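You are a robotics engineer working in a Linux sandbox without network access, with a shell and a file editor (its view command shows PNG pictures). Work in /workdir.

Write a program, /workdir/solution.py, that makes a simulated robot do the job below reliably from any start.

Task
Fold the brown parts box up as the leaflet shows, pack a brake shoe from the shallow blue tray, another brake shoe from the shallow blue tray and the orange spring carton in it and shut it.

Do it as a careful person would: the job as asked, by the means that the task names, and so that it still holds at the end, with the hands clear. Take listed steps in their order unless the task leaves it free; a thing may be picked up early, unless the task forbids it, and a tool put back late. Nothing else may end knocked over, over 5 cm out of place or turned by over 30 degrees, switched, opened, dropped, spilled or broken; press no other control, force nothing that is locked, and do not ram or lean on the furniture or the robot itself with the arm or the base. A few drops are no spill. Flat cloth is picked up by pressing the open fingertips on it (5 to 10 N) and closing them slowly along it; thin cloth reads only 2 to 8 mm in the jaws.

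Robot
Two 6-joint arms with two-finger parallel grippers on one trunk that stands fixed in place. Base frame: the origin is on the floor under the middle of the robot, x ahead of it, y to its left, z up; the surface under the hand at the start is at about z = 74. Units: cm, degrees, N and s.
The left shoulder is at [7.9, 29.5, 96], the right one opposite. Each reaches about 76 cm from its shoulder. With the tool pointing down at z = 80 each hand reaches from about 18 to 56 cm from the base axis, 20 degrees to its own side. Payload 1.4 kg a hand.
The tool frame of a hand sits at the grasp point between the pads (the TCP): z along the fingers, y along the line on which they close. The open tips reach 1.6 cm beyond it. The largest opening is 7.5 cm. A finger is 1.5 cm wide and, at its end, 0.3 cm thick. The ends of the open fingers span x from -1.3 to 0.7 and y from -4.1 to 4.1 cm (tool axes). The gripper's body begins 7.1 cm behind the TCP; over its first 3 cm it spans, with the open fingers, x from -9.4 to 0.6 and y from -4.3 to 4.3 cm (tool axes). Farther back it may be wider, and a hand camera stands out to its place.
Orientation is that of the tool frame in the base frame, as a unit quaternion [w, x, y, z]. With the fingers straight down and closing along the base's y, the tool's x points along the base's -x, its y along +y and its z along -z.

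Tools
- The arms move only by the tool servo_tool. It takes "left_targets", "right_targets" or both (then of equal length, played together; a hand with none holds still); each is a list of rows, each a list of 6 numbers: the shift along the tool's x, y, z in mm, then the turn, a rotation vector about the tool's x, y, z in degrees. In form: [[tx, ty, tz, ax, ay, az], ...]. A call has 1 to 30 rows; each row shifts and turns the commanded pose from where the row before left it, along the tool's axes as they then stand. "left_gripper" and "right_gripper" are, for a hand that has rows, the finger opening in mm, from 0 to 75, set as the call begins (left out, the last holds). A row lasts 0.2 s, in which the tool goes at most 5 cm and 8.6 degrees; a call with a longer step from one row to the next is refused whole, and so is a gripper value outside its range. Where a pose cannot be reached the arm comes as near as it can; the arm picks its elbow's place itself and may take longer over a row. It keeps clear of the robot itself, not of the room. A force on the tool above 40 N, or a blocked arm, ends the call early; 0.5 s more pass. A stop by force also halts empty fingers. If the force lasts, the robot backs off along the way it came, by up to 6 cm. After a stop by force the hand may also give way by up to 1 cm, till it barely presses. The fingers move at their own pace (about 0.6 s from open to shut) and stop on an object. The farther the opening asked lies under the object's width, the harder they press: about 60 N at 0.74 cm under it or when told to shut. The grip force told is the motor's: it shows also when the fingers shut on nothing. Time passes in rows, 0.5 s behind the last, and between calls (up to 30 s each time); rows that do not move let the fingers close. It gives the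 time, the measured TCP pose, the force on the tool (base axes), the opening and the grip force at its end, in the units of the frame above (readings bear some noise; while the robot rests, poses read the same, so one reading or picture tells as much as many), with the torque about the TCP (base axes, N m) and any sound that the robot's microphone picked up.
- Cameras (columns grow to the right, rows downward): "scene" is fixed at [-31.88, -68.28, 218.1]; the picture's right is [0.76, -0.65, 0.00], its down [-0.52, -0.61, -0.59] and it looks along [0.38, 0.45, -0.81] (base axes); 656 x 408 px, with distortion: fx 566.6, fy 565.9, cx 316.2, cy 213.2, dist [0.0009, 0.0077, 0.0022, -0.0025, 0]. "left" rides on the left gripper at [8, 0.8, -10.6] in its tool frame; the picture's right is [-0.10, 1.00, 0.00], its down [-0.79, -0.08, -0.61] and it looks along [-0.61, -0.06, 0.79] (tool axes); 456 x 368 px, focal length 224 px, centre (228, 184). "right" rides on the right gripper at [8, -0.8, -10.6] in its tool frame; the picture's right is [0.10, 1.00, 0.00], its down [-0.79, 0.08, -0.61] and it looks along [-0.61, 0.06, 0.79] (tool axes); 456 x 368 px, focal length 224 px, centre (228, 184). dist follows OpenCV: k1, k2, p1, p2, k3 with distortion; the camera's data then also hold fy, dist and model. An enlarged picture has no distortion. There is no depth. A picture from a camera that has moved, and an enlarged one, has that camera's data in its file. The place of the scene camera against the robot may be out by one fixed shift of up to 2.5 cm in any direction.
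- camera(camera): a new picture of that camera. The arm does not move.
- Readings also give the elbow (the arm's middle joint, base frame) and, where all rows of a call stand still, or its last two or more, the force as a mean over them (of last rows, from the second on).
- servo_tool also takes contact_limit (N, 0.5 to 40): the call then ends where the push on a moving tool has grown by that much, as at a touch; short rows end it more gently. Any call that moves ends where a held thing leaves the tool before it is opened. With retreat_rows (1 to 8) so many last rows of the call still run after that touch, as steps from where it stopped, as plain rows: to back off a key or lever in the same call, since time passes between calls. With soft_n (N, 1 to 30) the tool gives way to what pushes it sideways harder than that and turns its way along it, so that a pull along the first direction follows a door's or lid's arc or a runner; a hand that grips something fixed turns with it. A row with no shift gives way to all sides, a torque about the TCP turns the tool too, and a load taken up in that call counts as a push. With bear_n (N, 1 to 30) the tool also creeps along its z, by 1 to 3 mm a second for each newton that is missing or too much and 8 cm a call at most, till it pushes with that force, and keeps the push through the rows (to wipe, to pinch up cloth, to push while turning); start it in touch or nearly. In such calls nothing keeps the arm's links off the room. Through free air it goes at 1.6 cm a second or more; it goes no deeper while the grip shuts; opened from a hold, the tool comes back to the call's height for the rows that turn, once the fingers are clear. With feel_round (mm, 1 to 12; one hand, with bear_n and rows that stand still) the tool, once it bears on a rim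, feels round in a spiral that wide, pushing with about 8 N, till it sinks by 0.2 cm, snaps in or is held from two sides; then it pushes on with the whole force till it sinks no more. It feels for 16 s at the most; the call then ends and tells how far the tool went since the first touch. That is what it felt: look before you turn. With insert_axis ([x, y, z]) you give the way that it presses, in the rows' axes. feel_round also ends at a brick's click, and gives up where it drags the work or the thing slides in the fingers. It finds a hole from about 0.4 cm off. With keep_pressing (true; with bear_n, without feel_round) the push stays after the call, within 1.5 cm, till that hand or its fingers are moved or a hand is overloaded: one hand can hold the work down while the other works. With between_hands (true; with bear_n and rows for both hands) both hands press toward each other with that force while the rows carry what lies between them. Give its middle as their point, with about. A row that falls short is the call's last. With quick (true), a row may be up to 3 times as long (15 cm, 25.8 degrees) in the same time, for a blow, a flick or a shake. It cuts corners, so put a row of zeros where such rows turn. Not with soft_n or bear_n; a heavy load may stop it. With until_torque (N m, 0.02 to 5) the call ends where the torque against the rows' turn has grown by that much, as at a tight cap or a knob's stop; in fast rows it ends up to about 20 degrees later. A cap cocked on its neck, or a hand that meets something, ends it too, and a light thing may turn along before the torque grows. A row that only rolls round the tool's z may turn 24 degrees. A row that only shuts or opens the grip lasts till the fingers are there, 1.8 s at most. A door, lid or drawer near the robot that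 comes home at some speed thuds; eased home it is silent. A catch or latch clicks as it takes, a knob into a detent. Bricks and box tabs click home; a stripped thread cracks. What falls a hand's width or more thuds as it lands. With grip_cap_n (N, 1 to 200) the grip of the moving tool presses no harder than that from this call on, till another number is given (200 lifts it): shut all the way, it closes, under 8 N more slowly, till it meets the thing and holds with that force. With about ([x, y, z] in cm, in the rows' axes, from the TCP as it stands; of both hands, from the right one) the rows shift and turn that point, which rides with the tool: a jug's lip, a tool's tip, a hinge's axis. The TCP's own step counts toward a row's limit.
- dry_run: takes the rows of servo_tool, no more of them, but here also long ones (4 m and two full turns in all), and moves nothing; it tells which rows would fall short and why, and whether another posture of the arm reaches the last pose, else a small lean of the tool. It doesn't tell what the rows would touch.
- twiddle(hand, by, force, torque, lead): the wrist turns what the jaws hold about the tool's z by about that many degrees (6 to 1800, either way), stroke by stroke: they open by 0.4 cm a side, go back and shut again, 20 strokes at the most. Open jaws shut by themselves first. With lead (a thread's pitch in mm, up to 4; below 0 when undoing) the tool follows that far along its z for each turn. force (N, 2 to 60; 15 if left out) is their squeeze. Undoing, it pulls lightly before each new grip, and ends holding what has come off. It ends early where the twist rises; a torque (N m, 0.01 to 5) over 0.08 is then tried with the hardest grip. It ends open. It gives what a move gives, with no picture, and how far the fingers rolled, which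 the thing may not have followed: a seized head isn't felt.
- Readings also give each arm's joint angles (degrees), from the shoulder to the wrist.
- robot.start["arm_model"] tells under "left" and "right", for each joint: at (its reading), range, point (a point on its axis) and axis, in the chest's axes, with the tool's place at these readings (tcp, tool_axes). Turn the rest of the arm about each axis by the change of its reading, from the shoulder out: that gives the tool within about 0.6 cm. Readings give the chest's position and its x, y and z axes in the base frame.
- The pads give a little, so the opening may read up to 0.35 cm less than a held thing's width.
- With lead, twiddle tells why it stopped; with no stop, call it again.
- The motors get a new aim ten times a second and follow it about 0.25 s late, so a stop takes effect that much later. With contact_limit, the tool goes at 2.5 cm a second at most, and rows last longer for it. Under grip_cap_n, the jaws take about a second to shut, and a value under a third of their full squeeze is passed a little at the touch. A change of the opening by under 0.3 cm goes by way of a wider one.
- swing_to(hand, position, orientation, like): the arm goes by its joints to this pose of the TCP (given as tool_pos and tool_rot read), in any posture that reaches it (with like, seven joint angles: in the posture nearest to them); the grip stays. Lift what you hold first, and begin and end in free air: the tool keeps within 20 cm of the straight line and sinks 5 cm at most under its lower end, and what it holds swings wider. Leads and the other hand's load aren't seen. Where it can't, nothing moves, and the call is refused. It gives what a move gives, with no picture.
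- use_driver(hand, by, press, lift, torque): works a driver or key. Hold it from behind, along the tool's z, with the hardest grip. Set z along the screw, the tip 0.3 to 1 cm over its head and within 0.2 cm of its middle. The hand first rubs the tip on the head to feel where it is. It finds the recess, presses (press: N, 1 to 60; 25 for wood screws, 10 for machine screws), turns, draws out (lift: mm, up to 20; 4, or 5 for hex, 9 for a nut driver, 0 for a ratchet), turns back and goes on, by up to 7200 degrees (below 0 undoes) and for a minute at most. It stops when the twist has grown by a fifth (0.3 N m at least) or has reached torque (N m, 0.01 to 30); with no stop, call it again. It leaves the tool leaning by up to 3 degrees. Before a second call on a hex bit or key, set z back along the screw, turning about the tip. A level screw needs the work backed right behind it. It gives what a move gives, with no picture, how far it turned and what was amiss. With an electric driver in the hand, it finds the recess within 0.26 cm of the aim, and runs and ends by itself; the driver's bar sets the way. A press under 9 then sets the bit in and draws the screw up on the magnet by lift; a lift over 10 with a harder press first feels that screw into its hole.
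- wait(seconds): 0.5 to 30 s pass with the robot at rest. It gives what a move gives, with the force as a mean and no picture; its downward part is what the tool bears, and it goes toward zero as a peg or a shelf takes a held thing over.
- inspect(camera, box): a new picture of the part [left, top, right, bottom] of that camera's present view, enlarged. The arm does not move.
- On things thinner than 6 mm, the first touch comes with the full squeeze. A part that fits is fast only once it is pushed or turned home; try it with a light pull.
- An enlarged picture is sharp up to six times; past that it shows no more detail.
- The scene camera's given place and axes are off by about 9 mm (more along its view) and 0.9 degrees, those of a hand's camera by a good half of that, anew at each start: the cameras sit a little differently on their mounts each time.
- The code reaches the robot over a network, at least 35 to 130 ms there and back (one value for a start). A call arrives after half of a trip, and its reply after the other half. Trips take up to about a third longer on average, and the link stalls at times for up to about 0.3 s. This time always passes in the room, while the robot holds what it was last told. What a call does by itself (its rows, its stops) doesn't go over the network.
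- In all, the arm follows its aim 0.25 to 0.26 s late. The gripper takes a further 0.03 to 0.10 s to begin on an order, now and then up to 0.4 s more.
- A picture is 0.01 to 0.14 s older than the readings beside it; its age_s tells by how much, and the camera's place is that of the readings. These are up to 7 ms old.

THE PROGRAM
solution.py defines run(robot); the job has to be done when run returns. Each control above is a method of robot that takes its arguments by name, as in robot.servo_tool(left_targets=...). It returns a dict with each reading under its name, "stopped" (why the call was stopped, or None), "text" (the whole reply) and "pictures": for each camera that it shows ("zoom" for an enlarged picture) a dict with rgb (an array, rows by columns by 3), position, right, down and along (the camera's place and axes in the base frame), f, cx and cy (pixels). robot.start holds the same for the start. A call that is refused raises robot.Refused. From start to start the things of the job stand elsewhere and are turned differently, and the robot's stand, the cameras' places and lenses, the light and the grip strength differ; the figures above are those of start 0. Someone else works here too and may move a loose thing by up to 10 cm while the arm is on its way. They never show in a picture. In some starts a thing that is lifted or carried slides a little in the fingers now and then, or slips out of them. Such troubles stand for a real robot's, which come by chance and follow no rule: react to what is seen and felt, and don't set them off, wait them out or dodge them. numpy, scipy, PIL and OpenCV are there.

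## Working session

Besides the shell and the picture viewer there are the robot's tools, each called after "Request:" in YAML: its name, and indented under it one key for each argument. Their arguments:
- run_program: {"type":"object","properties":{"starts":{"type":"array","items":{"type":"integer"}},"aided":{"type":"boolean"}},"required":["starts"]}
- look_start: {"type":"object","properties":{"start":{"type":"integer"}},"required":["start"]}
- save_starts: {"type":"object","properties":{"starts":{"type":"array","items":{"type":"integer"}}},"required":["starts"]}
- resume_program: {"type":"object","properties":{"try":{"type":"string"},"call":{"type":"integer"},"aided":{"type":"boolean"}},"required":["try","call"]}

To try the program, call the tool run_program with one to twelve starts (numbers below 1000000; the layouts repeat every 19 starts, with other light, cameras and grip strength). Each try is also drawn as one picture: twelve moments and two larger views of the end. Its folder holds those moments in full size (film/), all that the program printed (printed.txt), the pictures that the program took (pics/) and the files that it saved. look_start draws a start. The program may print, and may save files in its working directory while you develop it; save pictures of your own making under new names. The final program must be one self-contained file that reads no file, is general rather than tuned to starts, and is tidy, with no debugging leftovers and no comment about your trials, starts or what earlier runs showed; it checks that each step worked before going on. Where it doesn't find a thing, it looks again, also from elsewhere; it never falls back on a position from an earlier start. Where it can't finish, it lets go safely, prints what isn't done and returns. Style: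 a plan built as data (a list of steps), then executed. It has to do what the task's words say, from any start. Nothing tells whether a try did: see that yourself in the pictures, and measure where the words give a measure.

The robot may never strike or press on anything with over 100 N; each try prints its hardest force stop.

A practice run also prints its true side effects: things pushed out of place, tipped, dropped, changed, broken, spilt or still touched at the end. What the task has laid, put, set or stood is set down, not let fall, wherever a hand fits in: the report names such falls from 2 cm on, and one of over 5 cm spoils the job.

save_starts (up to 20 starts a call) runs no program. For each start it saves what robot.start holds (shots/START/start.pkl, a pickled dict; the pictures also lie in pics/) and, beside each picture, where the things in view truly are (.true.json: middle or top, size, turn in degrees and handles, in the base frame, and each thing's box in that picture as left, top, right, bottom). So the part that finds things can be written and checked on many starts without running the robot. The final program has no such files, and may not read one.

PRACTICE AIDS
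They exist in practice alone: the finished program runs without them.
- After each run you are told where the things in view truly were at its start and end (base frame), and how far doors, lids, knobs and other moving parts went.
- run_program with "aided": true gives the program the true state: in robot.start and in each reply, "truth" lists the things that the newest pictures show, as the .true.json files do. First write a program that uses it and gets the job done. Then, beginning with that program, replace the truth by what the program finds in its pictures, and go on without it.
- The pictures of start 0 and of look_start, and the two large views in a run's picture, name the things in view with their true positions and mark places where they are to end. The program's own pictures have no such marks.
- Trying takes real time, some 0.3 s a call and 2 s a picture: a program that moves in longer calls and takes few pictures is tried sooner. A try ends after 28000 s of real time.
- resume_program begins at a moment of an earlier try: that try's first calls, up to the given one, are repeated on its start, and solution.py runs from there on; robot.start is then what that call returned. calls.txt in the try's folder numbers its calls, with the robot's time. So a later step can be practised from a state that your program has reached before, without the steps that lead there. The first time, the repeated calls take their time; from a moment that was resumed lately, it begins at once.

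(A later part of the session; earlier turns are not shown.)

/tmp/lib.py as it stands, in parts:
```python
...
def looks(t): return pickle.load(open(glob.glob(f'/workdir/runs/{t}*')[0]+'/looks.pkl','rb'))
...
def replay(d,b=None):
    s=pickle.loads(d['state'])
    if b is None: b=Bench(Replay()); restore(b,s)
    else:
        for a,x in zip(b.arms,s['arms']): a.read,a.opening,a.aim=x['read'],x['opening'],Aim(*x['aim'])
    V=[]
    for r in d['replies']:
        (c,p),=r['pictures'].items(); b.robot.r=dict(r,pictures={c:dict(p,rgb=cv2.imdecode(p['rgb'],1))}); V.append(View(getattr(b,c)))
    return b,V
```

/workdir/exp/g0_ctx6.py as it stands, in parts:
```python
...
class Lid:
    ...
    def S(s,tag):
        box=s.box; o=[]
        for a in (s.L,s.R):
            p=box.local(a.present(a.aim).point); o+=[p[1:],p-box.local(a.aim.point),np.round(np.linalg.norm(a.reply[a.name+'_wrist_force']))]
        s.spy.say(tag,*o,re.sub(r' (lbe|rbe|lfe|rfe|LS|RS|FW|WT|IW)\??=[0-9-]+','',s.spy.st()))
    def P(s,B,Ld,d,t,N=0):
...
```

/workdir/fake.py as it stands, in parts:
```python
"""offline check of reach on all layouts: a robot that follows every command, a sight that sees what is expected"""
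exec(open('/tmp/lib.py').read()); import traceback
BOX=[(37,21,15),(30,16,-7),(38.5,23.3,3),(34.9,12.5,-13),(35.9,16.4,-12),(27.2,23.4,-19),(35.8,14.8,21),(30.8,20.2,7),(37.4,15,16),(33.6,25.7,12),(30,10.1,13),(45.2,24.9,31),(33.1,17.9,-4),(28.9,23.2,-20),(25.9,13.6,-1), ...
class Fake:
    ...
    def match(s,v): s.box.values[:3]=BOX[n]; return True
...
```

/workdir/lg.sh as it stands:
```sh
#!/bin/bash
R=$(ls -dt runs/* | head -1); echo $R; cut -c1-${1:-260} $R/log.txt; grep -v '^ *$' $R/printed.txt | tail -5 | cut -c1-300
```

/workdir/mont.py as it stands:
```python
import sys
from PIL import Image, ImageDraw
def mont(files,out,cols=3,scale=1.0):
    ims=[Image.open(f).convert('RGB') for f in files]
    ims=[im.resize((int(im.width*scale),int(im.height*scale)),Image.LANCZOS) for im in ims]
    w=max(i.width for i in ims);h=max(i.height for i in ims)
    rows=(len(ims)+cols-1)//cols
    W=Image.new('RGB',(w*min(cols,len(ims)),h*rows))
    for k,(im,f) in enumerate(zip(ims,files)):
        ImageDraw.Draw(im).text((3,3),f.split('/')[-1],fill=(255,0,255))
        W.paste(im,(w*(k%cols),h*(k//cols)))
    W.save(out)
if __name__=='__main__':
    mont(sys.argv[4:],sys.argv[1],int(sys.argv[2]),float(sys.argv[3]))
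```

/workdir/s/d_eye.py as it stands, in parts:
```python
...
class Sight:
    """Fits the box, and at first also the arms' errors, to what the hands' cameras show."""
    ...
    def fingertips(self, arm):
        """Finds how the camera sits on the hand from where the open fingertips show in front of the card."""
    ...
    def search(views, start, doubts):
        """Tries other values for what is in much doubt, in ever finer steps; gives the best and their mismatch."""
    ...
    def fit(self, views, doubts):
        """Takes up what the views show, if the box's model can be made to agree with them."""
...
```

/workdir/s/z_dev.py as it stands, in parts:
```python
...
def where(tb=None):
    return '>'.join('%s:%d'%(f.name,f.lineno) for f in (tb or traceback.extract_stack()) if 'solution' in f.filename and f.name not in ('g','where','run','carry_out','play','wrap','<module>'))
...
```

Request:
run_program:
  starts: [9,11,14]
  aided: true

```text
start 9: the program ran to its end; ended at 330 s after 183 calls; force stops 0; side effects: none; picture: runs/084_start9/film.png
truly, at the start (base frame, cm): brown parts box middle [33.6, 25.7, 74.1], turned 12.0 degrees; brake shoe middle [45.1, -12.4, 75.4], turned -81.0 degrees; brown parts box inside top [33.6, 25.8, 74.3], turned 12.0 degrees; brake shoe middle [35.7, -13.4, 75.4], turned -88.0 degrees; orange spring carton middle [26.3, -14.5, 75.4], turned -88.0 degrees; green t-shirt middle [30.6, -48.3, 79.3], its own corners (two of the hem, then the upper outer ends) [[37.1, -47.4, 74.6], [35.9, -44.8, 74.5], [39.2, -48.5, 74.5], [32.7, -37.6, 79.8]], the middle of its top edge [27.3, -44.6, 84.7], 11% lying open; large white tub middle [43.5, -49.0, 78.2], turned -90.0 degrees; brown parts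 box left side middle [21.7, 23.0, 74.1], turned to 0.0 degrees (shut 90.0, open 0.0); brown parts box front wall middle [36.1, 14.2, 74.1], turned to -0.0 degrees (shut 90.0, open 0.0); brown parts box back wall middle [31.1, 37.1, 74.1], turned to -0.0 degrees (shut 90.0, open 0.0); brown parts box wall top middle [36.8, 11.4, 74.1], turned to -0.0 degrees (shut 90.0, open 0.0); brown parts box right side middle [45.5, 28.3, 74.1], turned to 0.0 degrees (shut 90.0, open 0.0); brown parts box left front ear middle [24.2, 11.6, 74.1], turned to -0.0 degrees (shut 90.0, open 0.0); brown parts box left back ear middle [19.2, 34.4, 74.1], turned to 0.0 degrees (shut 90.0, open 0.0); brown parts box inner wall middle [37.4, 8.6, 74.1], turned to -0.0 degrees (shut 90.0, open 0.0); red t-shirt middle [54.4, -48.4, 79.3], its own corners (two of the hem, then the upper outer ends) [[53.4, -41.9, 74.6], [50.8, -43.1, 74.5], [54.5, -39.8, 74.5], [43.7, -46.3, 79.8]], the middle of its top edge [50.7, -51.7, 84.7], 11% lying open
truly, at the end (base frame, cm): brown parts box middle [38.0, 21.7, 74.1], turned 0.0 degrees; brake shoe middle [45.1, -12.4, 75.4], turned -81.0 degrees; brown parts box inside top [38.0, 21.9, 74.3], turned 0.0 degrees; brake shoe middle [35.7, -13.4, 75.4], turned -88.0 degrees; orange spring carton middle [26.3, -14.5, 75.4], turned -88.0 degrees; brown parts box left front ear middle [27.5, 10.0, 76.7], turned to -16.4 degrees (shut 90.0, open 0.0); brown parts box wall top middle [38.1, 7.1, 74.2], turned to 0.0 degrees (shut 90.0, open 0.0); brown parts box inner wall middle [38.1, 4.2, 74.2], turned to -0.0 degrees (shut 90.0, open 0.0); brown parts box front wall middle [38.0, 10.0, 74.2], turned to 0.4 degrees (shut 90.0, open 0.0); brown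 parts box right front ear middle [49.1, 10.3, 76.7], turned to -26.7 degrees (shut 90.0, open 0.0); brown parts box left side middle [28.2, 21.6, 76.7], turned to 88.2 degrees (shut 90.0, open 0.0); brown parts box right side middle [47.7, 21.7, 76.7], turned to 89.2 degrees (shut 90.0, open 0.0); brown parts box lid middle [37.8, 44.6, 74.1], turned to -0.0 degrees (shut 90.0, open 0.0); brown parts box left back ear middle [27.3, 33.2, 76.7], turned to -16.8 degrees (shut 90.0, open 0.0); brown parts box left lid wing middle [26.6, 44.9, 74.2], turned to 0.2 degrees (shut 90.0, open 0.0); shallow blue tray middle [35.7, -13.4, 74.5], turned -84.0 degrees
truly, parts that move: brown parts box left side turns from 90 (shut) to 0 (open) degrees: 0 at the start, 0 to 149.7 on the way, 88.2 at the end; brown parts box front wall turns from 90 (shut) to 0 (open) degrees: -0 at the start, -0 to 0.5 on the way, 0.4 at the end; brown parts box back wall turns from 90 (shut) to 0 (open) degrees: -0 at the start, -0.3 to 1 on the way, 0 at the end; brown parts box wall top turns from 90 (shut) to 0 (open) degrees: -0 at the start, -0.1 to -0 on the way, 0 at the end; brown parts box right side turns from 90 (shut) to 0 (open) degrees: 0 at the start, 0 to 154.1 on the way, 89.2 at the end; brown parts box left front ear turns from 90 (shut) to 0 (open) degrees: -0 at the start, -34.5 to 0.2 on the way, -16.4 at the end; brown parts box left back ear turns from 90 (shut) to 0 (open) degrees: 0 at the start, -35 to 0.2 on the way, -16.8 at the end; brown parts box inner wall turns from 90 (shut) to 0 (open) degrees: -0 at the start, -0 to -0 on the way, -0 at the end

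start 11: the program ran to its end; ended at 310 s after 181 calls; force stops 0; side effects: none; picture: runs/084_start11/film.png
truly, at the start (base frame, cm): brown parts box middle [45.2, 24.9, 74.1], turned 31.0 degrees; brake shoe middle [47.0, -11.4, 75.4], turned -106.0 degrees; brown parts box inside top [45.1, 25.0, 74.3], turned 31.0 degrees; brake shoe middle [56.3, -13.4, 75.4], turned -99.0 degrees; orange spring carton middle [37.7, -9.4, 75.4], turned -106.0 degrees; brown parts box left side middle [34.8, 18.5, 74.1], turned to 0.0 degrees (shut 90.0, open 0.0); brown parts box left back ear middle [28.7, 28.5, 74.1], turned to 0.0 degrees (shut 90.0, open 0.0); green t-shirt middle [45.6, -48.3, 79.3], its own corners (two of the hem, then the upper outer ends) [[52.1, -47.4, 74.6], [50.9, -44.8, 74.5], [54.2, -48.4, 74.5], [47.7, -37.6, 79.8]], the middle of its top edge [42.3, -44.6, 84.7], 11% lying open; brown parts box left front ear middle [40.9, 8.5, 74.1], turned to -0.0 degrees (shut 90.0, open 0.0); brown parts box back wall middle [39.1, 34.9, 74.1], turned to -0.0 degrees (shut 90.0, open 0.0); brown parts box front wall middle [51.3, 14.9, 74.1], turned to -0.0 degrees (shut 90.0, open 0.0); brown parts box left lid wing middle [23.5, 38.9, 74.1], turned to 0.0 degrees (shut 90.0, open 0.0); brown parts box wall top middle [52.8, 12.4, 74.1], turned to -0.0 degrees (shut 90.0, open 0.0); brown parts box lid middle [33.2, 44.4, 74.1], turned to -0.0 degrees (shut 90.0, open 0.0); brown parts box inner wall middle [54.3, 10.0, 74.1], turned to -0.0 degrees (shut 90.0, open 0.0); brown parts box right side middle [55.6, 31.2, 74.1], turned to 0.0 degrees (shut 90.0, open 0.0)
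truly, at the end (base frame, cm): brown parts box middle [39.0, 22.0, 74.1], turned 1.0 degrees; brake shoe middle [47.0, -11.5, 75.4], turned -106.0 degrees; brown parts box inside top [39.0, 22.1, 74.3], turned 1.0 degrees; orange spring carton middle [37.7, -9.5, 75.4], turned -106.0 degrees; brown parts box left front ear middle [28.5, 10.2, 76.7], turned to -18.6 degrees (shut 90.0, open 0.0); brown parts box wall top middle [39.2, 7.4, 74.2], turned to 0.0 degrees (shut 90.0, open 0.0); brown parts box inner wall middle [39.3, 4.5, 74.2], turned to -0.0 degrees (shut 90.0, open 0.0); brown parts box front wall middle [39.2, 10.3, 74.2], turned to 0.1 degrees (shut 90.0, open 0.0); brown parts box right front ear middle [50.0, 10.7, 76.7], turned to -24.2 degrees (shut 90.0, open 0.0); brown parts box left side middle [29.3, 21.8, 76.7], turned to 88.3 degrees (shut 90.0, open 0.0); brown parts box right side middle [48.6, 22.1, 76.7], turned to 90.2 degrees (shut 90.0, open 0.0); brown parts box lid middle [38.6, 44.9, 74.1], turned to -0.0 degrees (shut 90.0, open 0.0); shallow blue tray middle [47.0, -11.5, 74.5], turned -102.0 degrees; brown parts box left lid wing middle [27.4, 45.1, 74.2], turned to 0.0 degrees (shut 90.0, open 0.0); brown parts box left back ear middle [28.1, 33.3, 76.7], turned to -19.2 degrees (shut 90.0, open 0.0); brown parts box back wall middle [38.8, 33.7, 74.1], turned to 0.0 degrees (shut 90.0, open 0.0)
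truly, parts that move: brown parts box left side turns from 90 (shut) to 0 (open) degrees: 0 at the start, 0 to 150.6 on the way, 88.3 at the end; brown parts box left back ear turns from 90 (shut) to 0 (open) degrees: 0 at the start, -39 to 0 on the way, -19.2 at the end; brown parts box left front ear turns from 90 (shut) to 0 (open) degrees: -0 at the start, -38.6 to -0 on the way, -18.6 at the end; brown parts box back wall turns from 90 (shut) to 0 (open) degrees: -0 at the start, -0.8 to 0.5 on the way, 0 at the end; brown parts box front wall turns from 90 (shut) to 0 (open) degrees: -0 at the start, -0 to 0.6 on the way, 0.1 at the end; brown parts box left lid wing turns from 90 (shut) to 0 (open) degrees: 0 at the start, 0 to 0 on the way, 0 at the end; brown parts box wall top turns from 90 (shut) to 0 (open) degrees: -0 at the start, -0.1 to -0 on the way, 0 at the end; brown parts box lid turns from 90 (shut) to 0 (open) degrees: -0 at the start, -0.2 to 0.1 on the way, -0 at the end

start 14: the program ran to its end; ended at 341 s after 202 calls; force stops 0; side effects: none; picture: runs/084_start14/film.png
truly, at the start (base frame, cm): brown parts box middle [25.9, 13.6, 74.1], turned -1.0 degrees; brake shoe middle [33.3, -22.2, 75.4], turned -84.0 degrees; brown parts box inside top [25.9, 13.8, 74.3], turned -1.0 degrees; brake shoe middle [42.7, -20.5, 75.4], turned -77.0 degrees; orange spring carton middle [24.0, -23.9, 75.4], turned -84.0 degrees; shallow blue tray middle [33.4, -22.2, 74.5], turned -80.0 degrees; brown parts box front wall middle [25.8, 1.9, 74.1], turned to -0.0 degrees (shut 90.0, open 0.0); brown parts box wall top middle [25.7, -1.0, 74.1], turned to -0.0 degrees (shut 90.0, open 0.0); brown parts box inner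 wall middle [25.7, -3.9, 74.1], turned to -0.0 degrees (shut 90.0, open 0.0); brown parts box right front ear middle [38.0, 1.7, 74.1], turned to -0.0 degrees (shut 90.0, open 0.0); brown parts box right side middle [38.1, 13.4, 74.1], turned to 0.0 degrees (shut 90.0, open 0.0); brown parts box left side middle [13.7, 13.8, 74.1], turned to -0.0 degrees (shut 90.0, open 0.0); brown parts box back wall middle [26.1, 25.3, 74.1], turned to -0.0 degrees (shut 90.0, open 0.0); brown parts box right back ear middle [38.3, 25.1, 74.1], turned to 0.0 degrees (shut 90.0, open 0.0); brown parts box left back ear middle [13.9, 25.4, 74.1], turned to 0.0 degrees (shut 90.0, open 0.0); green t-shirt middle [30.5, -58.3, 79.3], its own corners (two of the hem, then the upper outer ends) [[37.1, -57.4, 74.6], [35.9, -54.8, 74.5], [39.2, -58.5, 74.5], [32.7, -47.7, 79.8]], the middle of its top edge [27.3, -54.6, 84.7], 11% lying open
truly, at the end (base frame, cm): brown parts box middle [38.0, 21.3, 74.2], turned -1.0 degrees; brake shoe middle [33.3, -22.2, 75.4], turned -84.0 degrees; brown parts box inside top [38.0, 21.5, 74.3], turned -1.0 degrees; brake shoe middle [42.7, -20.5, 75.4], turned -77.0 degrees; orange spring carton middle [24.0, -23.9, 75.4], turned -84.0 degrees; brown parts box left front ear middle [27.2, 9.9, 76.7], turned to -17.9 degrees (shut 90.0, open 0.0); brown parts box wall top middle [37.8, 6.7, 74.2], turned to -0.0 degrees (shut 90.0, open 0.0); brown parts box inner wall middle [37.7, 3.9, 74.2], turned to -0.1 degrees (shut 90.0, open 0.0); brown parts box front wall middle [37.8, 9.6, 74.2], turned to 0.3 degrees (shut 90.0, open 0.0); brown parts box right front ear middle [48.7, 9.7, 76.7], turned to -24.7 degrees (shut 90.0, open 0.0); brown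 parts box left side middle [28.3, 21.5, 76.7], turned to 88.3 degrees (shut 90.0, open 0.0); brown parts box right side middle [47.7, 21.2, 76.7], turned to 89.7 degrees (shut 90.0, open 0.0); brown parts box lid middle [38.4, 44.2, 74.1], turned to 0.2 degrees (shut 90.0, open 0.0); brown parts box left back ear middle [27.6, 33.0, 76.7], turned to -18.3 degrees (shut 90.0, open 0.0); brown parts box left lid wing middle [27.2, 44.8, 74.2], turned to 0.7 degrees (shut 90.0, open 0.0); brown parts box back wall middle [38.2, 33.0, 74.2], turned to -0.3 degrees (shut 90.0, open 0.0)
truly, parts that move: brown parts box front wall turns from 90 (shut) to 0 (open) degrees: -0 at the start, -0 to 0.6 on the way, 0.3 at the end; brown parts box wall top turns from 90 (shut) to 0 (open) degrees: -0 at the start, -0.1 to -0 on the way, -0 at the end; brown parts box inner wall turns from 90 (shut) to 0 (open) degrees: -0 at the start, -0.1 to -0 on the way, -0.1 at the end; brown parts box right front ear turns from 90 (shut) to 0 (open) degrees: -0 at the start, -48.3 to -0 on the way, -24.7 at the end; brown parts box right side turns from 90 (shut) to 0 (open) degrees: 0 at the start, 0 to 153.2 on the way, 89.7 at the end; brown parts box left side turns from 90 (shut) to 0 (open) degrees: -0 at the start, -0 to 150.3 on the way, 88.3 at the end; brown parts box back wall turns from 90 (shut) to 0 (open) degrees: -0 at the start, -0.4 to 0.8 on the way, -0.3 at the end; brown parts box right back ear turns from 90 (shut) to 0 (open) degrees: 0 at the start, -48.7 to 0 on the way, -24.9 at the end
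```

```bash
cd /workdir; cat > lg.py <<'E'
#!/usr/bin/env python3
"""lg.py N [v]: compact logs of the last N runs"""
import sys,glob,re
n=sys.argv[1] if len(sys.argv)>1 else '1'; V='v' in sys.argv
for r in (glob.glob(f'/workdir/runs/{n}*') if len(n)==3 else sorted(glob.glob('/workdir/runs/*'))[-int(n):]):
    print('\n##',r.split('/')[-1],end=''); cal=False
    for l in open(r+'/log.txt'):
        l=l.rstrip(); m=re.match(r'\[(\d+)\] +(.*)',l)
        if not m or V: print('\n'+l[:220],end=''); continue
        c,t=m.groups()
        if t.startswith('STEP'): cal='calib' in t; print('\n[%s] %s:'%(c,re.sub(r' t=.*','',t[5:]).replace('the ','')),end='')
        elif t.startswith('look'):
            q=re.search(r'q([\d.]+),([\d.]+)',t); a=re.sub(r'look \[.*?\] *(e\[.*?\])?| q.*','',t).strip()
            print(' '+(a or '.')+('[q%s,%s]'%q.groups() if float(q[2])<.75 or float(q[1])<.96 else ''),end='')
        else: print(' {'+re.sub(r'\(the readings.*?(one|from )( |$)|logged:\d+>|stopped in | +(?= )','',t)[:230]+'}',end='')
print()
E
chmod +x lg.py; ./lg.py 3
```

```text
## 084_start11
[0] 0 find box: .
[5] 1 calibrate left arm: . . . . . . . . . .
[28] 2 draw box to working place:
[28] 3 fold up left side: . LS=6 LS=24 LS=41(+3) {held 2.34} LS=62 {held 1.71} LS=88 lfe=-0(+19) lbe=0(+19)
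[91] 4 fold up right side: lfe=-0(+19) lbe=0(+19)[q0.99,0.71] RS=6 lfe=-0(+19) lbe=0(+19) RS=27 LS=86(-3) lfe=0(+19) lbe=0(+19) RS=41 LS=86(-3) lfe=0(+19) lbe=0(+19) {held 2.11} RS=90 LS=84(-5) rfe=1(+25) lfe=0(+19) rbe=0(+25) lbe=0(+19)[q0.99,0.71]
[142] 5 calibrate right arm: {TROUBLE the right fingertips do not show act:849>fingertips:680 [39. 22. 0.8] t0 RS=90 LS=88 rfe=-24 lfe=-19 rbe?=-24 lbe=-19} {TROUBLE the right fingertips do not show act:849>fingertips:680 [39. 22. 0.8] t0 RS=90 LS=88 rfe=-24 lfe=-19 rbe?=-24 lbe=-19} {TROUBLE the right fingertips do not show act:849>fingertips:680 [39. 22. 0.8] t0 RS=90 LS=88 rfe=-24 lfe=-19 rbe?=-24 lbe=-19} {TROUBLE the right hand cannot reach its place act:859>travel:271>move:245 [39. 22. 0.8] t0 RS=90 LS=88 rfe=-24 lfe=-19 rbe?=-24 lbe=-19} {FAILED calibrate the right arm} {END [39. 22. 0.8] t0 RS=90 LS=88 rfe=-24 lfe=-19 rbe?=-24 lbe=-19 t=310/377}
## 084_start14
[0] 0 find box: .
[5] 1 calibrate left arm: . . . . . . . . . .
[28] 2 draw box to working place: . RS=17 RS=31 RS=38 {held 2.22}
[73] 3 fold up left side: RS=49 . LS=7 LS=26 LS=38 {held 0.89} LS=62 {held 1.72} RS=40(+10) LS=88 lfe=0(+19) lbe=0(+19)[q1.00,0.68]
[139] 4 fold up right side: RS=33(+3) lfe=1(+19) RS=56 lfe=1(+18) {held 1.92} RS=89 rfe=0(+25) lfe=1(+19) rbe=-0(+25)
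[172] 5 calibrate right arm: {TROUBLE the right fingertips do not show act:849>fingertips:680 [38. 21.3 -0.9] t0 RS=90 LS=88 rfe=-25 lfe=-18 rbe?=-25 lbe=-18} {TROUBLE the left hand cannot reach its place act:845>travel:271>move:245 [38. 21.3 -0.9] t0 RS=90 LS=88 rfe=-25 lfe=-18 rbe?=-25 lbe=-18} {TROUBLE the left hand cannot reach its place act:845>travel:271>move:245 [38. 21.3 -0.9] t0 RS=90 LS=88 rfe=-25 lfe=-18 rbe?=-25 lbe=-18} {TROUBLE the left hand cannot reach its place act:845>travel:271>move:245 [38. 21.3 -0.9] t0 RS=90 LS=88 rfe=-25 lfe=-18 rbe?=-25 lbe=-18} {FAILED calibrate the right arm} {END [38. 21.3 -0.9] t0 RS=90 LS=88 rfe=-25 lfe=-18 rbe?=-25 lbe=-18 t=341/419}
## 084_start9
[0] 0 find box: .
[5] 1 calibrate left arm: . . . . . . . . . . .
[30] 2 draw box to working place: . RS=21 RS=37 {held 2.17}
[62] 3 fold up left side: RS=49 . LS=9 LS=28 LS=41 {held 1.13} LS=63 {held 1.52} RS=43(+11) LS=89 lfe=1(+17) lbe=0(+17)[q1.00,0.71]
[128] 4 fold up right side: RS=35(+2) lfe=1(+17) RS=44 LS=86(-2) lfe=1(+17) {held 1.86} RS=89 rfe=1(+28) lfe=1(+17) rbe=0(+27)
[155] 5 calibrate right arm: {TROUBLE the right fingertips do not show act:849>fingertips:680 [38. 21.7 0.2] t0 RS=89 LS=88 rfe=-27 lfe=-16 rbe?=-27 lbe=-17} {TROUBLE the left hand cannot reach its place act:845>travel:271>move:245 [38. 21.7 0.2] t0 RS=89 LS=88 rfe=-27 lfe=-16 rbe?=-27 lbe=-17} {TROUBLE the left hand cannot reach its place act:845>travel:271>move:245 [38. 21.7 0.2] t0 RS=89 LS=88 rfe=-27 lfe=-16 rbe?=-27 lbe=-17} {TROUBLE the left hand cannot reach its place act:845>travel:271>move:245 [38. 21.7 0.2] t0 RS=89 LS=88 rfe=-27 lfe=-16 rbe?=-27 lbe=-17} {FAILED calibrate the right arm} {END [38. 21.7 0.2] t0 RS=89 LS=88 rfe=-27 lfe=-16 rbe?=-27 lbe=-17 t=330/400}
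```

```bash
cd /workdir && python3 mont.py /tmp/m.png 3 0.8 $(ls runs/084_start9/pics/*zoom.png | head -2) $(ls runs/084_start11/pics/*zoom.png | sed -n 2p)
```

```text
(no output)
```

View /tmp/m.png

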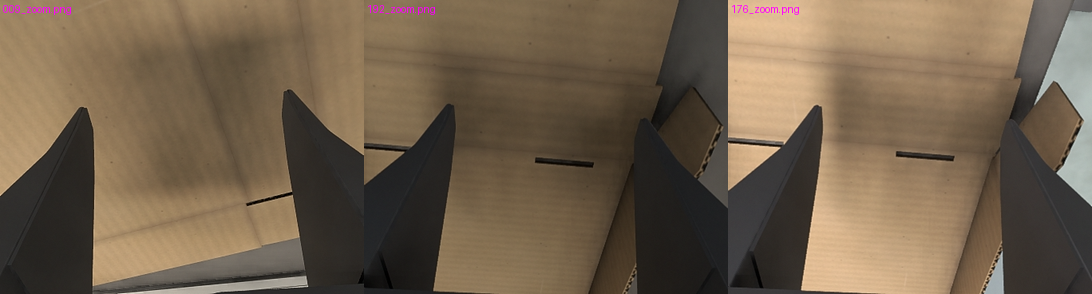

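```bash
cd /workdir && cat > /tmp/t8.py <<'E'
exec(open('/tmp/lib.py').read())
from PIL import Image
for t in sys.argv[1:]:
  D=looks(t); Z=sorted(glob.glob(f'runs/{t}*/pics/*zoom.png'))
  for h,z in (('left',Z[0]),('right',Z[-1])):
    C=[d for d in D if len(d['replies'])==1 and h in d['replies'][0]['pictures'] and d['doubts'][0]<5][:13]
    if len(C)<5: continue
    b,V=replay(C[0]); a=getattr(b,h); b.sight.spread=np.diag(np.r_[2,2,4,np.where(abs(b.box.values[3:])>8,3,0),Sight.ARM_DOUBTS,Sight.ARM_DOUBTS]**2); a.errors[9:]=0
    for d in C: b,V=replay(d,b); b.sight.fit(V,np.zeros(17))
    p=json.load(open(z[:-3]+'json')); p={k:np.array(v) for k,v in p.items()}; p['rgb']=np.array(Image.open(z).convert('RGB')); b.robot.r=dict(pictures={'zoom':p})
    e0=a.errors.copy(); sd=np.sqrt(np.diag(b.sight.spread))[b.sight.places[h]]
    S=np.zeros((47,47)); i=b.sight.places[h][[9,10,11,14]]; S[i,i]=100; b.sight.spread=S; a.opening=7.5
    b.sight.fingertips(a); print(t,h,e0,'\n   need',(a.errors-e0)[[9,10,11,14]],'sd',sd[9:])
E
python3 /tmp/t8.py 083 084_start9 084_start11 084_start14
```

```text
083 left [ 0.03  0.01 -0.12 -1.39  0.82  0.21 -0.01 -0.01  0.05 -0.59  0.33 -0.08  0.04  0.15 -0.32] 
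   need [-0.06  0.06 -0.06  0.17] sd [0.06 0.19 0.13 0.14 0.1  0.82]
084_start9 left [ 0.06  0.12  0.24  2.86  1.13 -5.44  0.01 -0.01 -0.06 -0.54 -0.16  0.49 -0.42 -0.13  0.46] 
   need [-0.07 -0.17 -0.07 -0.76] sd [0.05 0.18 0.13 0.13 0.1  0.82]
084_start11 left [ 0.04 -0.01  0.12 -0.64 -0.59 -3.18 -0.    0.    0.09  0.02  0.27 -0.21  0.01 -0.23 -0.03] 
   need [-0.12  0.18 -0.09  0.69] sd [0.05 0.18 0.11 0.12 0.1  0.82]
084_start14 left [ 0.02  0.14  0.36  2.78  2.46  0.55  0.02 -0.02 -0.28 -0.43 -0.08  0.36 -0.14 -0.5   0.01] 
   need [-0.1   0.02  0.18 -0.14] sd [0.1  0.2  0.14 0.17 0.14 0.82]
```

```bash
cd /workdir && sed -E 's/ (lbe|rbe)\??=[0-9-]+//g; s/ +/ /g' runs/073_start12/log.txt | grep -v "^[a-z]" | cut -c1-150 | head -32; sed -E 's/ (lbe|rbe|lfe|rfe|LS|RS|FW|WT|IW)\??=[0-9-]+//g; s/ +/ /g' runs/077_start12/log.txt | cut -c1-170 | head -16
```

```text
[14] 90 [-0.04 -6.3 8.64] [-0.04 0.34 0.01] 0.0 [40.0, 20.7, 74.1] 7.0 t0 lfe=91 LS=81 RS=86 FW=90 WT=8 IW=40 rfe=90
[17] free [ 0. -16.99 5.09] [-0. -0.03 -0.06] 0.0 [40.0, 20.7, 74.1] 7.0 t0 lfe=79 LS=81 RS=86 FW=44 IW=24 rfe=87
[20] up [-3.13 -5.72 7.01] [-0.13 -0.16 -0.44] 4.46 [40.0, 20.7, 74.1] 7.0 t0 lfe=92 LS=81 RS=86 FW=91 WT=15 IW=61 rfe=92
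[21] 90 [-3.04 -5.81 5.18] [-0.04 -0.6 -0.75] 4.48 [40.0, 20.7, 74.1] 7.0 t0 lfe=90 LS=81 RS=86 FW=90 WT=13 IW=98 rfe=90
[22] 120 [-3.05 -5.8 4.81] [-0.05 -0.13 0.68] 4.47 [40.0, 20.7, 74.1] 7.0 t0 lfe=91 LS=82 RS=86 FW=91 WT=13 IW=103 rfe=92
[23] pinch [-2.93 -5.74 4.65] [ 0.07 -0.07 0.52] 2.29 [40.0, 20.7, 74.1] 7.0 t0 lfe=90 LS=83 RS=86 FW=90 WT=16 IW=115 rfe=90
[24] upright [-3.07 -8.35 4.05] [-0.07 0.5 -0.02] 1.88 [40.0, 20.7, 74.1] 7.0 t0 lfe=90 LS=85 RS=86 FW=90 WT=27 IW=118 rfe=90
[25] eased [-2.88 -8.13 4.48] [0.12 0.72 0.41] 2.63 [40.0, 20.7, 74.1] 7.0 t0 lfe=89 LS=85 RS=86 FW=89 WT=18 IW=110 rfe=90
[26] deeper [-2.71 -7.86 2.78] [0.29 0.19 1.48] 2.67 [40.0, 20.7, 74.1] 7.0 t0 lfe=90 LS=86 RS=86 FW=90 WT=24 IW=123 rfe=90
[28] pinch [-2.48 -8.97 2.55] [ 0.52 -0.12 1.25] 0.85 [40.0, 20.7, 74.1] 7.0 t0 lfe=90 LS=87 RS=87 FW=91 WT=54 IW=124 rfe=90
[29] held [-2.48 -8.97 2.55] [ 0.52 -0.12 1.25] 0.85 [40.0, 20.7, 74.1] 7.0 t0 lfe=90 LS=88 RS=88 FW=91 WT=57 IW=122 rfe=90
[35] 18 [-2.48 -8.97 2.55] [ 0.52 -0.12 1.25] 0.85 [40.0, 20.7, 74.2] 7.0 t0 lfe=90 LS=88 RS=88 FW=90 WT=58 IW=121 rfe=90
[35] L [ 5.76 -8.49 5.69] [0.6, 0.6, 18.9]
[36] open [-2.4 -8.46 2.56] [0.6 0.39 1.26] 2.02 [40.0, 20.7, 74.2] 7.0 t0 lfe=90 LS=88 RS=88 FW=90 WT=60 IW=100 rfe=90
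[37] shut [-2.43 -8.9 2.38] [ 0.57 -0.05 1.08] 0.86 [40.1, 20.8, 74.2] 6.0 t0 lfe=90 LS=88 RS=88 FW=90 WT=69 IW=111 rfe=90
[37] ight_grip_force: 35.7
[38] 26 [-2.43 -8.9 2.38] [ 0.57 -0.05 1.08] 0.86 [40.1, 20.8, 74.2] 6.0 t0 lfe=90 LS=88 RS=88 FW=90 WT=69 IW=111 rfe=90
[38] L [ 5.68 -8.37 5.56] [-0.5, 0.8, 28.3]
[39] open [-2.5 -8.84 2.36] [0.5 0.01 1.06] 1.97 [40.1, 20.8, 74.2] 6.0 t0 lfe=90 LS=88 RS=88 FW=90 WT=70 IW=105 rfe=90
[40] shut [-2.8 -8.92 1.88] [ 0.2 -0.07 0.58] 0.89 [40.1, 20.7, 74.2] 6.0 t0 lfe=90 LS=88 RS=88 FW=90 WT=72 IW=108 rfe=90
[40] ight_grip_force: 27.0
[41] SOUND heard click, click
[41] open [-2.82 -8.94 1.74] [ 0.18 -0.09 0.44] 3.58 [40.1, 20.7, 74.2] 6.0 t0 lfe=90 LS=89 RS=89 FW=90 WT=83 IW=96 rfe=90
[42] off [-2.82 -8.94 1.74] [ 0.18 -0.09 0.44] 3.58 [40.1, 20.7, 74.2] 6.0 t0 lfe=90 LS=89 RS=89 FW=90 WT=83 IW=96 rfe=90
[46] free [-2.91 -9.02 8.04] [ 0.1 -0.15 -0.26] 3.58 [40.1, 20.7, 74.2] 6.0 t0 lfe=90 LS=89 RS=89 FW=90 WT=83 IW=96 rfe?=90
[12] take 1.89 shut:90(o0.22,g58,F6,e0.1,1.0)
[16] 20 [30.46 9.97] [0.49 0.23 0.25] 2.0 [1.02 0.69] [-0.24 0.02 0.39] 10.0 [34.3, 15.4, 74.1] -3.0 t0 flap=67 lw=90 LID=11 rw=90 BW=12
[17] 90 [ 7.68 23.92] [0.46 0.02 0.18] 4.0 [1.02 0.69] [-0.24 0.02 0.39] 10.0 [34.2, 15.5, 74.3] -2.0 t1 flap=48 lw=90 LID=12 rw=90 BW=82
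[19] 50 [23.4 19.5] [0.25 0.23 0.32] 3.0 [1.02 0.69] [-0.24 0.02 0.39] 10.0 [34.2, 15.5, 74.1] -2.0 t0 flap=51 lw=90 LID=2 rw=90 BW=49
[23] free [22.62 24.17] [-0.11 0. -0.02] 1.0 [0.49 0.69] [-0.24 0.03 0.39] 10.0 [34.2, 15.5, 74.1] -2.0 t0 flap=51 lw?=90 rw=90 BW=32
[24] behind [27.38 8.48] [-0.1 0.02 -0.08] 6.0 [0.49 0.69] [-0.24 0.03 0.39] 10.0 [34.2, 15.5, 74.1] -2.0 t0 flap=51 lw?=90 rw=90 BW=33
[25] 0 [ 8.97 20.33] [-0.27 -0.33 0.07] 1.0 [0.49 0.69] [-0.24 0.03 0.39] 10.0 [34.2, 15.5, 74.1] -2.0 t0 flap=51 lw?=90 LID=7 rw=90 BW=89
[26] 14 [ 5.12 19.91] [-0.47 -0.55 0.06] 2.0 [0.49 0.69] [-0.24 0.03 0.39] 10.0 [34.2, 15.5, 74.1] -2.0 t0 flap=51 lw?=90 LID=19 rw=90 BW=90
[29] free [23.62 13.96] [-0.05 -0.04 -0.11] 2.0 [0.49 0.69] [-0.24 0.03 0.39] 10.0 [34.2, 15.5, 74.1] -2.0 t0 flap=51 lw=90 LID=5 rw=90 BW=46
[33] CHECKPOINT
[35] 0 [ 8.08 15.25] [-0.25 -0.34 0.02] 3.0 [-9.53 3.56] [ 0.08 -0.03 0.06] 4.0 [34.1, 15.5, 74.3] -2.0 t1 flap=51 lw=90 LID=12 rw=90 BW=90
[36] 30 [ 3.79 14.48] [-0.33 -0.24 0.05] 3.0 [-9.53 3.56] [ 0.08 -0.03 0.06] 4.0 [34.2, 15.7, 74.9] -2.0 t5 flap=51 lw=90 LID=32 rw=90 BW=90
[37] 38 [ 2.36 13.81] [-0.41 -0.2 -0.13] 1.0 [-9.53 3.56] [ 0.08 -0.03 0.06] 4.0 [34.1, 15.8, 75.1] -2.0 t6 flap=51 lw=90 LID=40 rw=90 BW=90
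[38] 46 [ 1.09 12.96] [-0.4 -0.03 -0.26] 2.0 [-9.53 3.56] [ 0.08 -0.03 0.06] 4.0 [34.1, 15.8, 75.4] -2.0 t8 flap=51 lw=90 LID=48 rw=90 BW=90
[39] 54 [ 0.12 11.83] [-0.31 0.34 -0.43] 3.0 [-9.53 3.56] [ 0.08 -0.03 0.06] 4.0 [34.2, 15.8, 75.3] -3.0 t7 flap=51 lw=90 LID=57 rw=90 BW=90
[40] 62 [-1.1 10.61] [-0.37 0.37 -0.46] 2.0 [-9.53 3.56] [ 0.08 -0.03 0.06] 4.0 [34.3, 15.5, 74.3] -3.0 t1 flap=51 lw=90 LID=63 rw=90 BW=90
```

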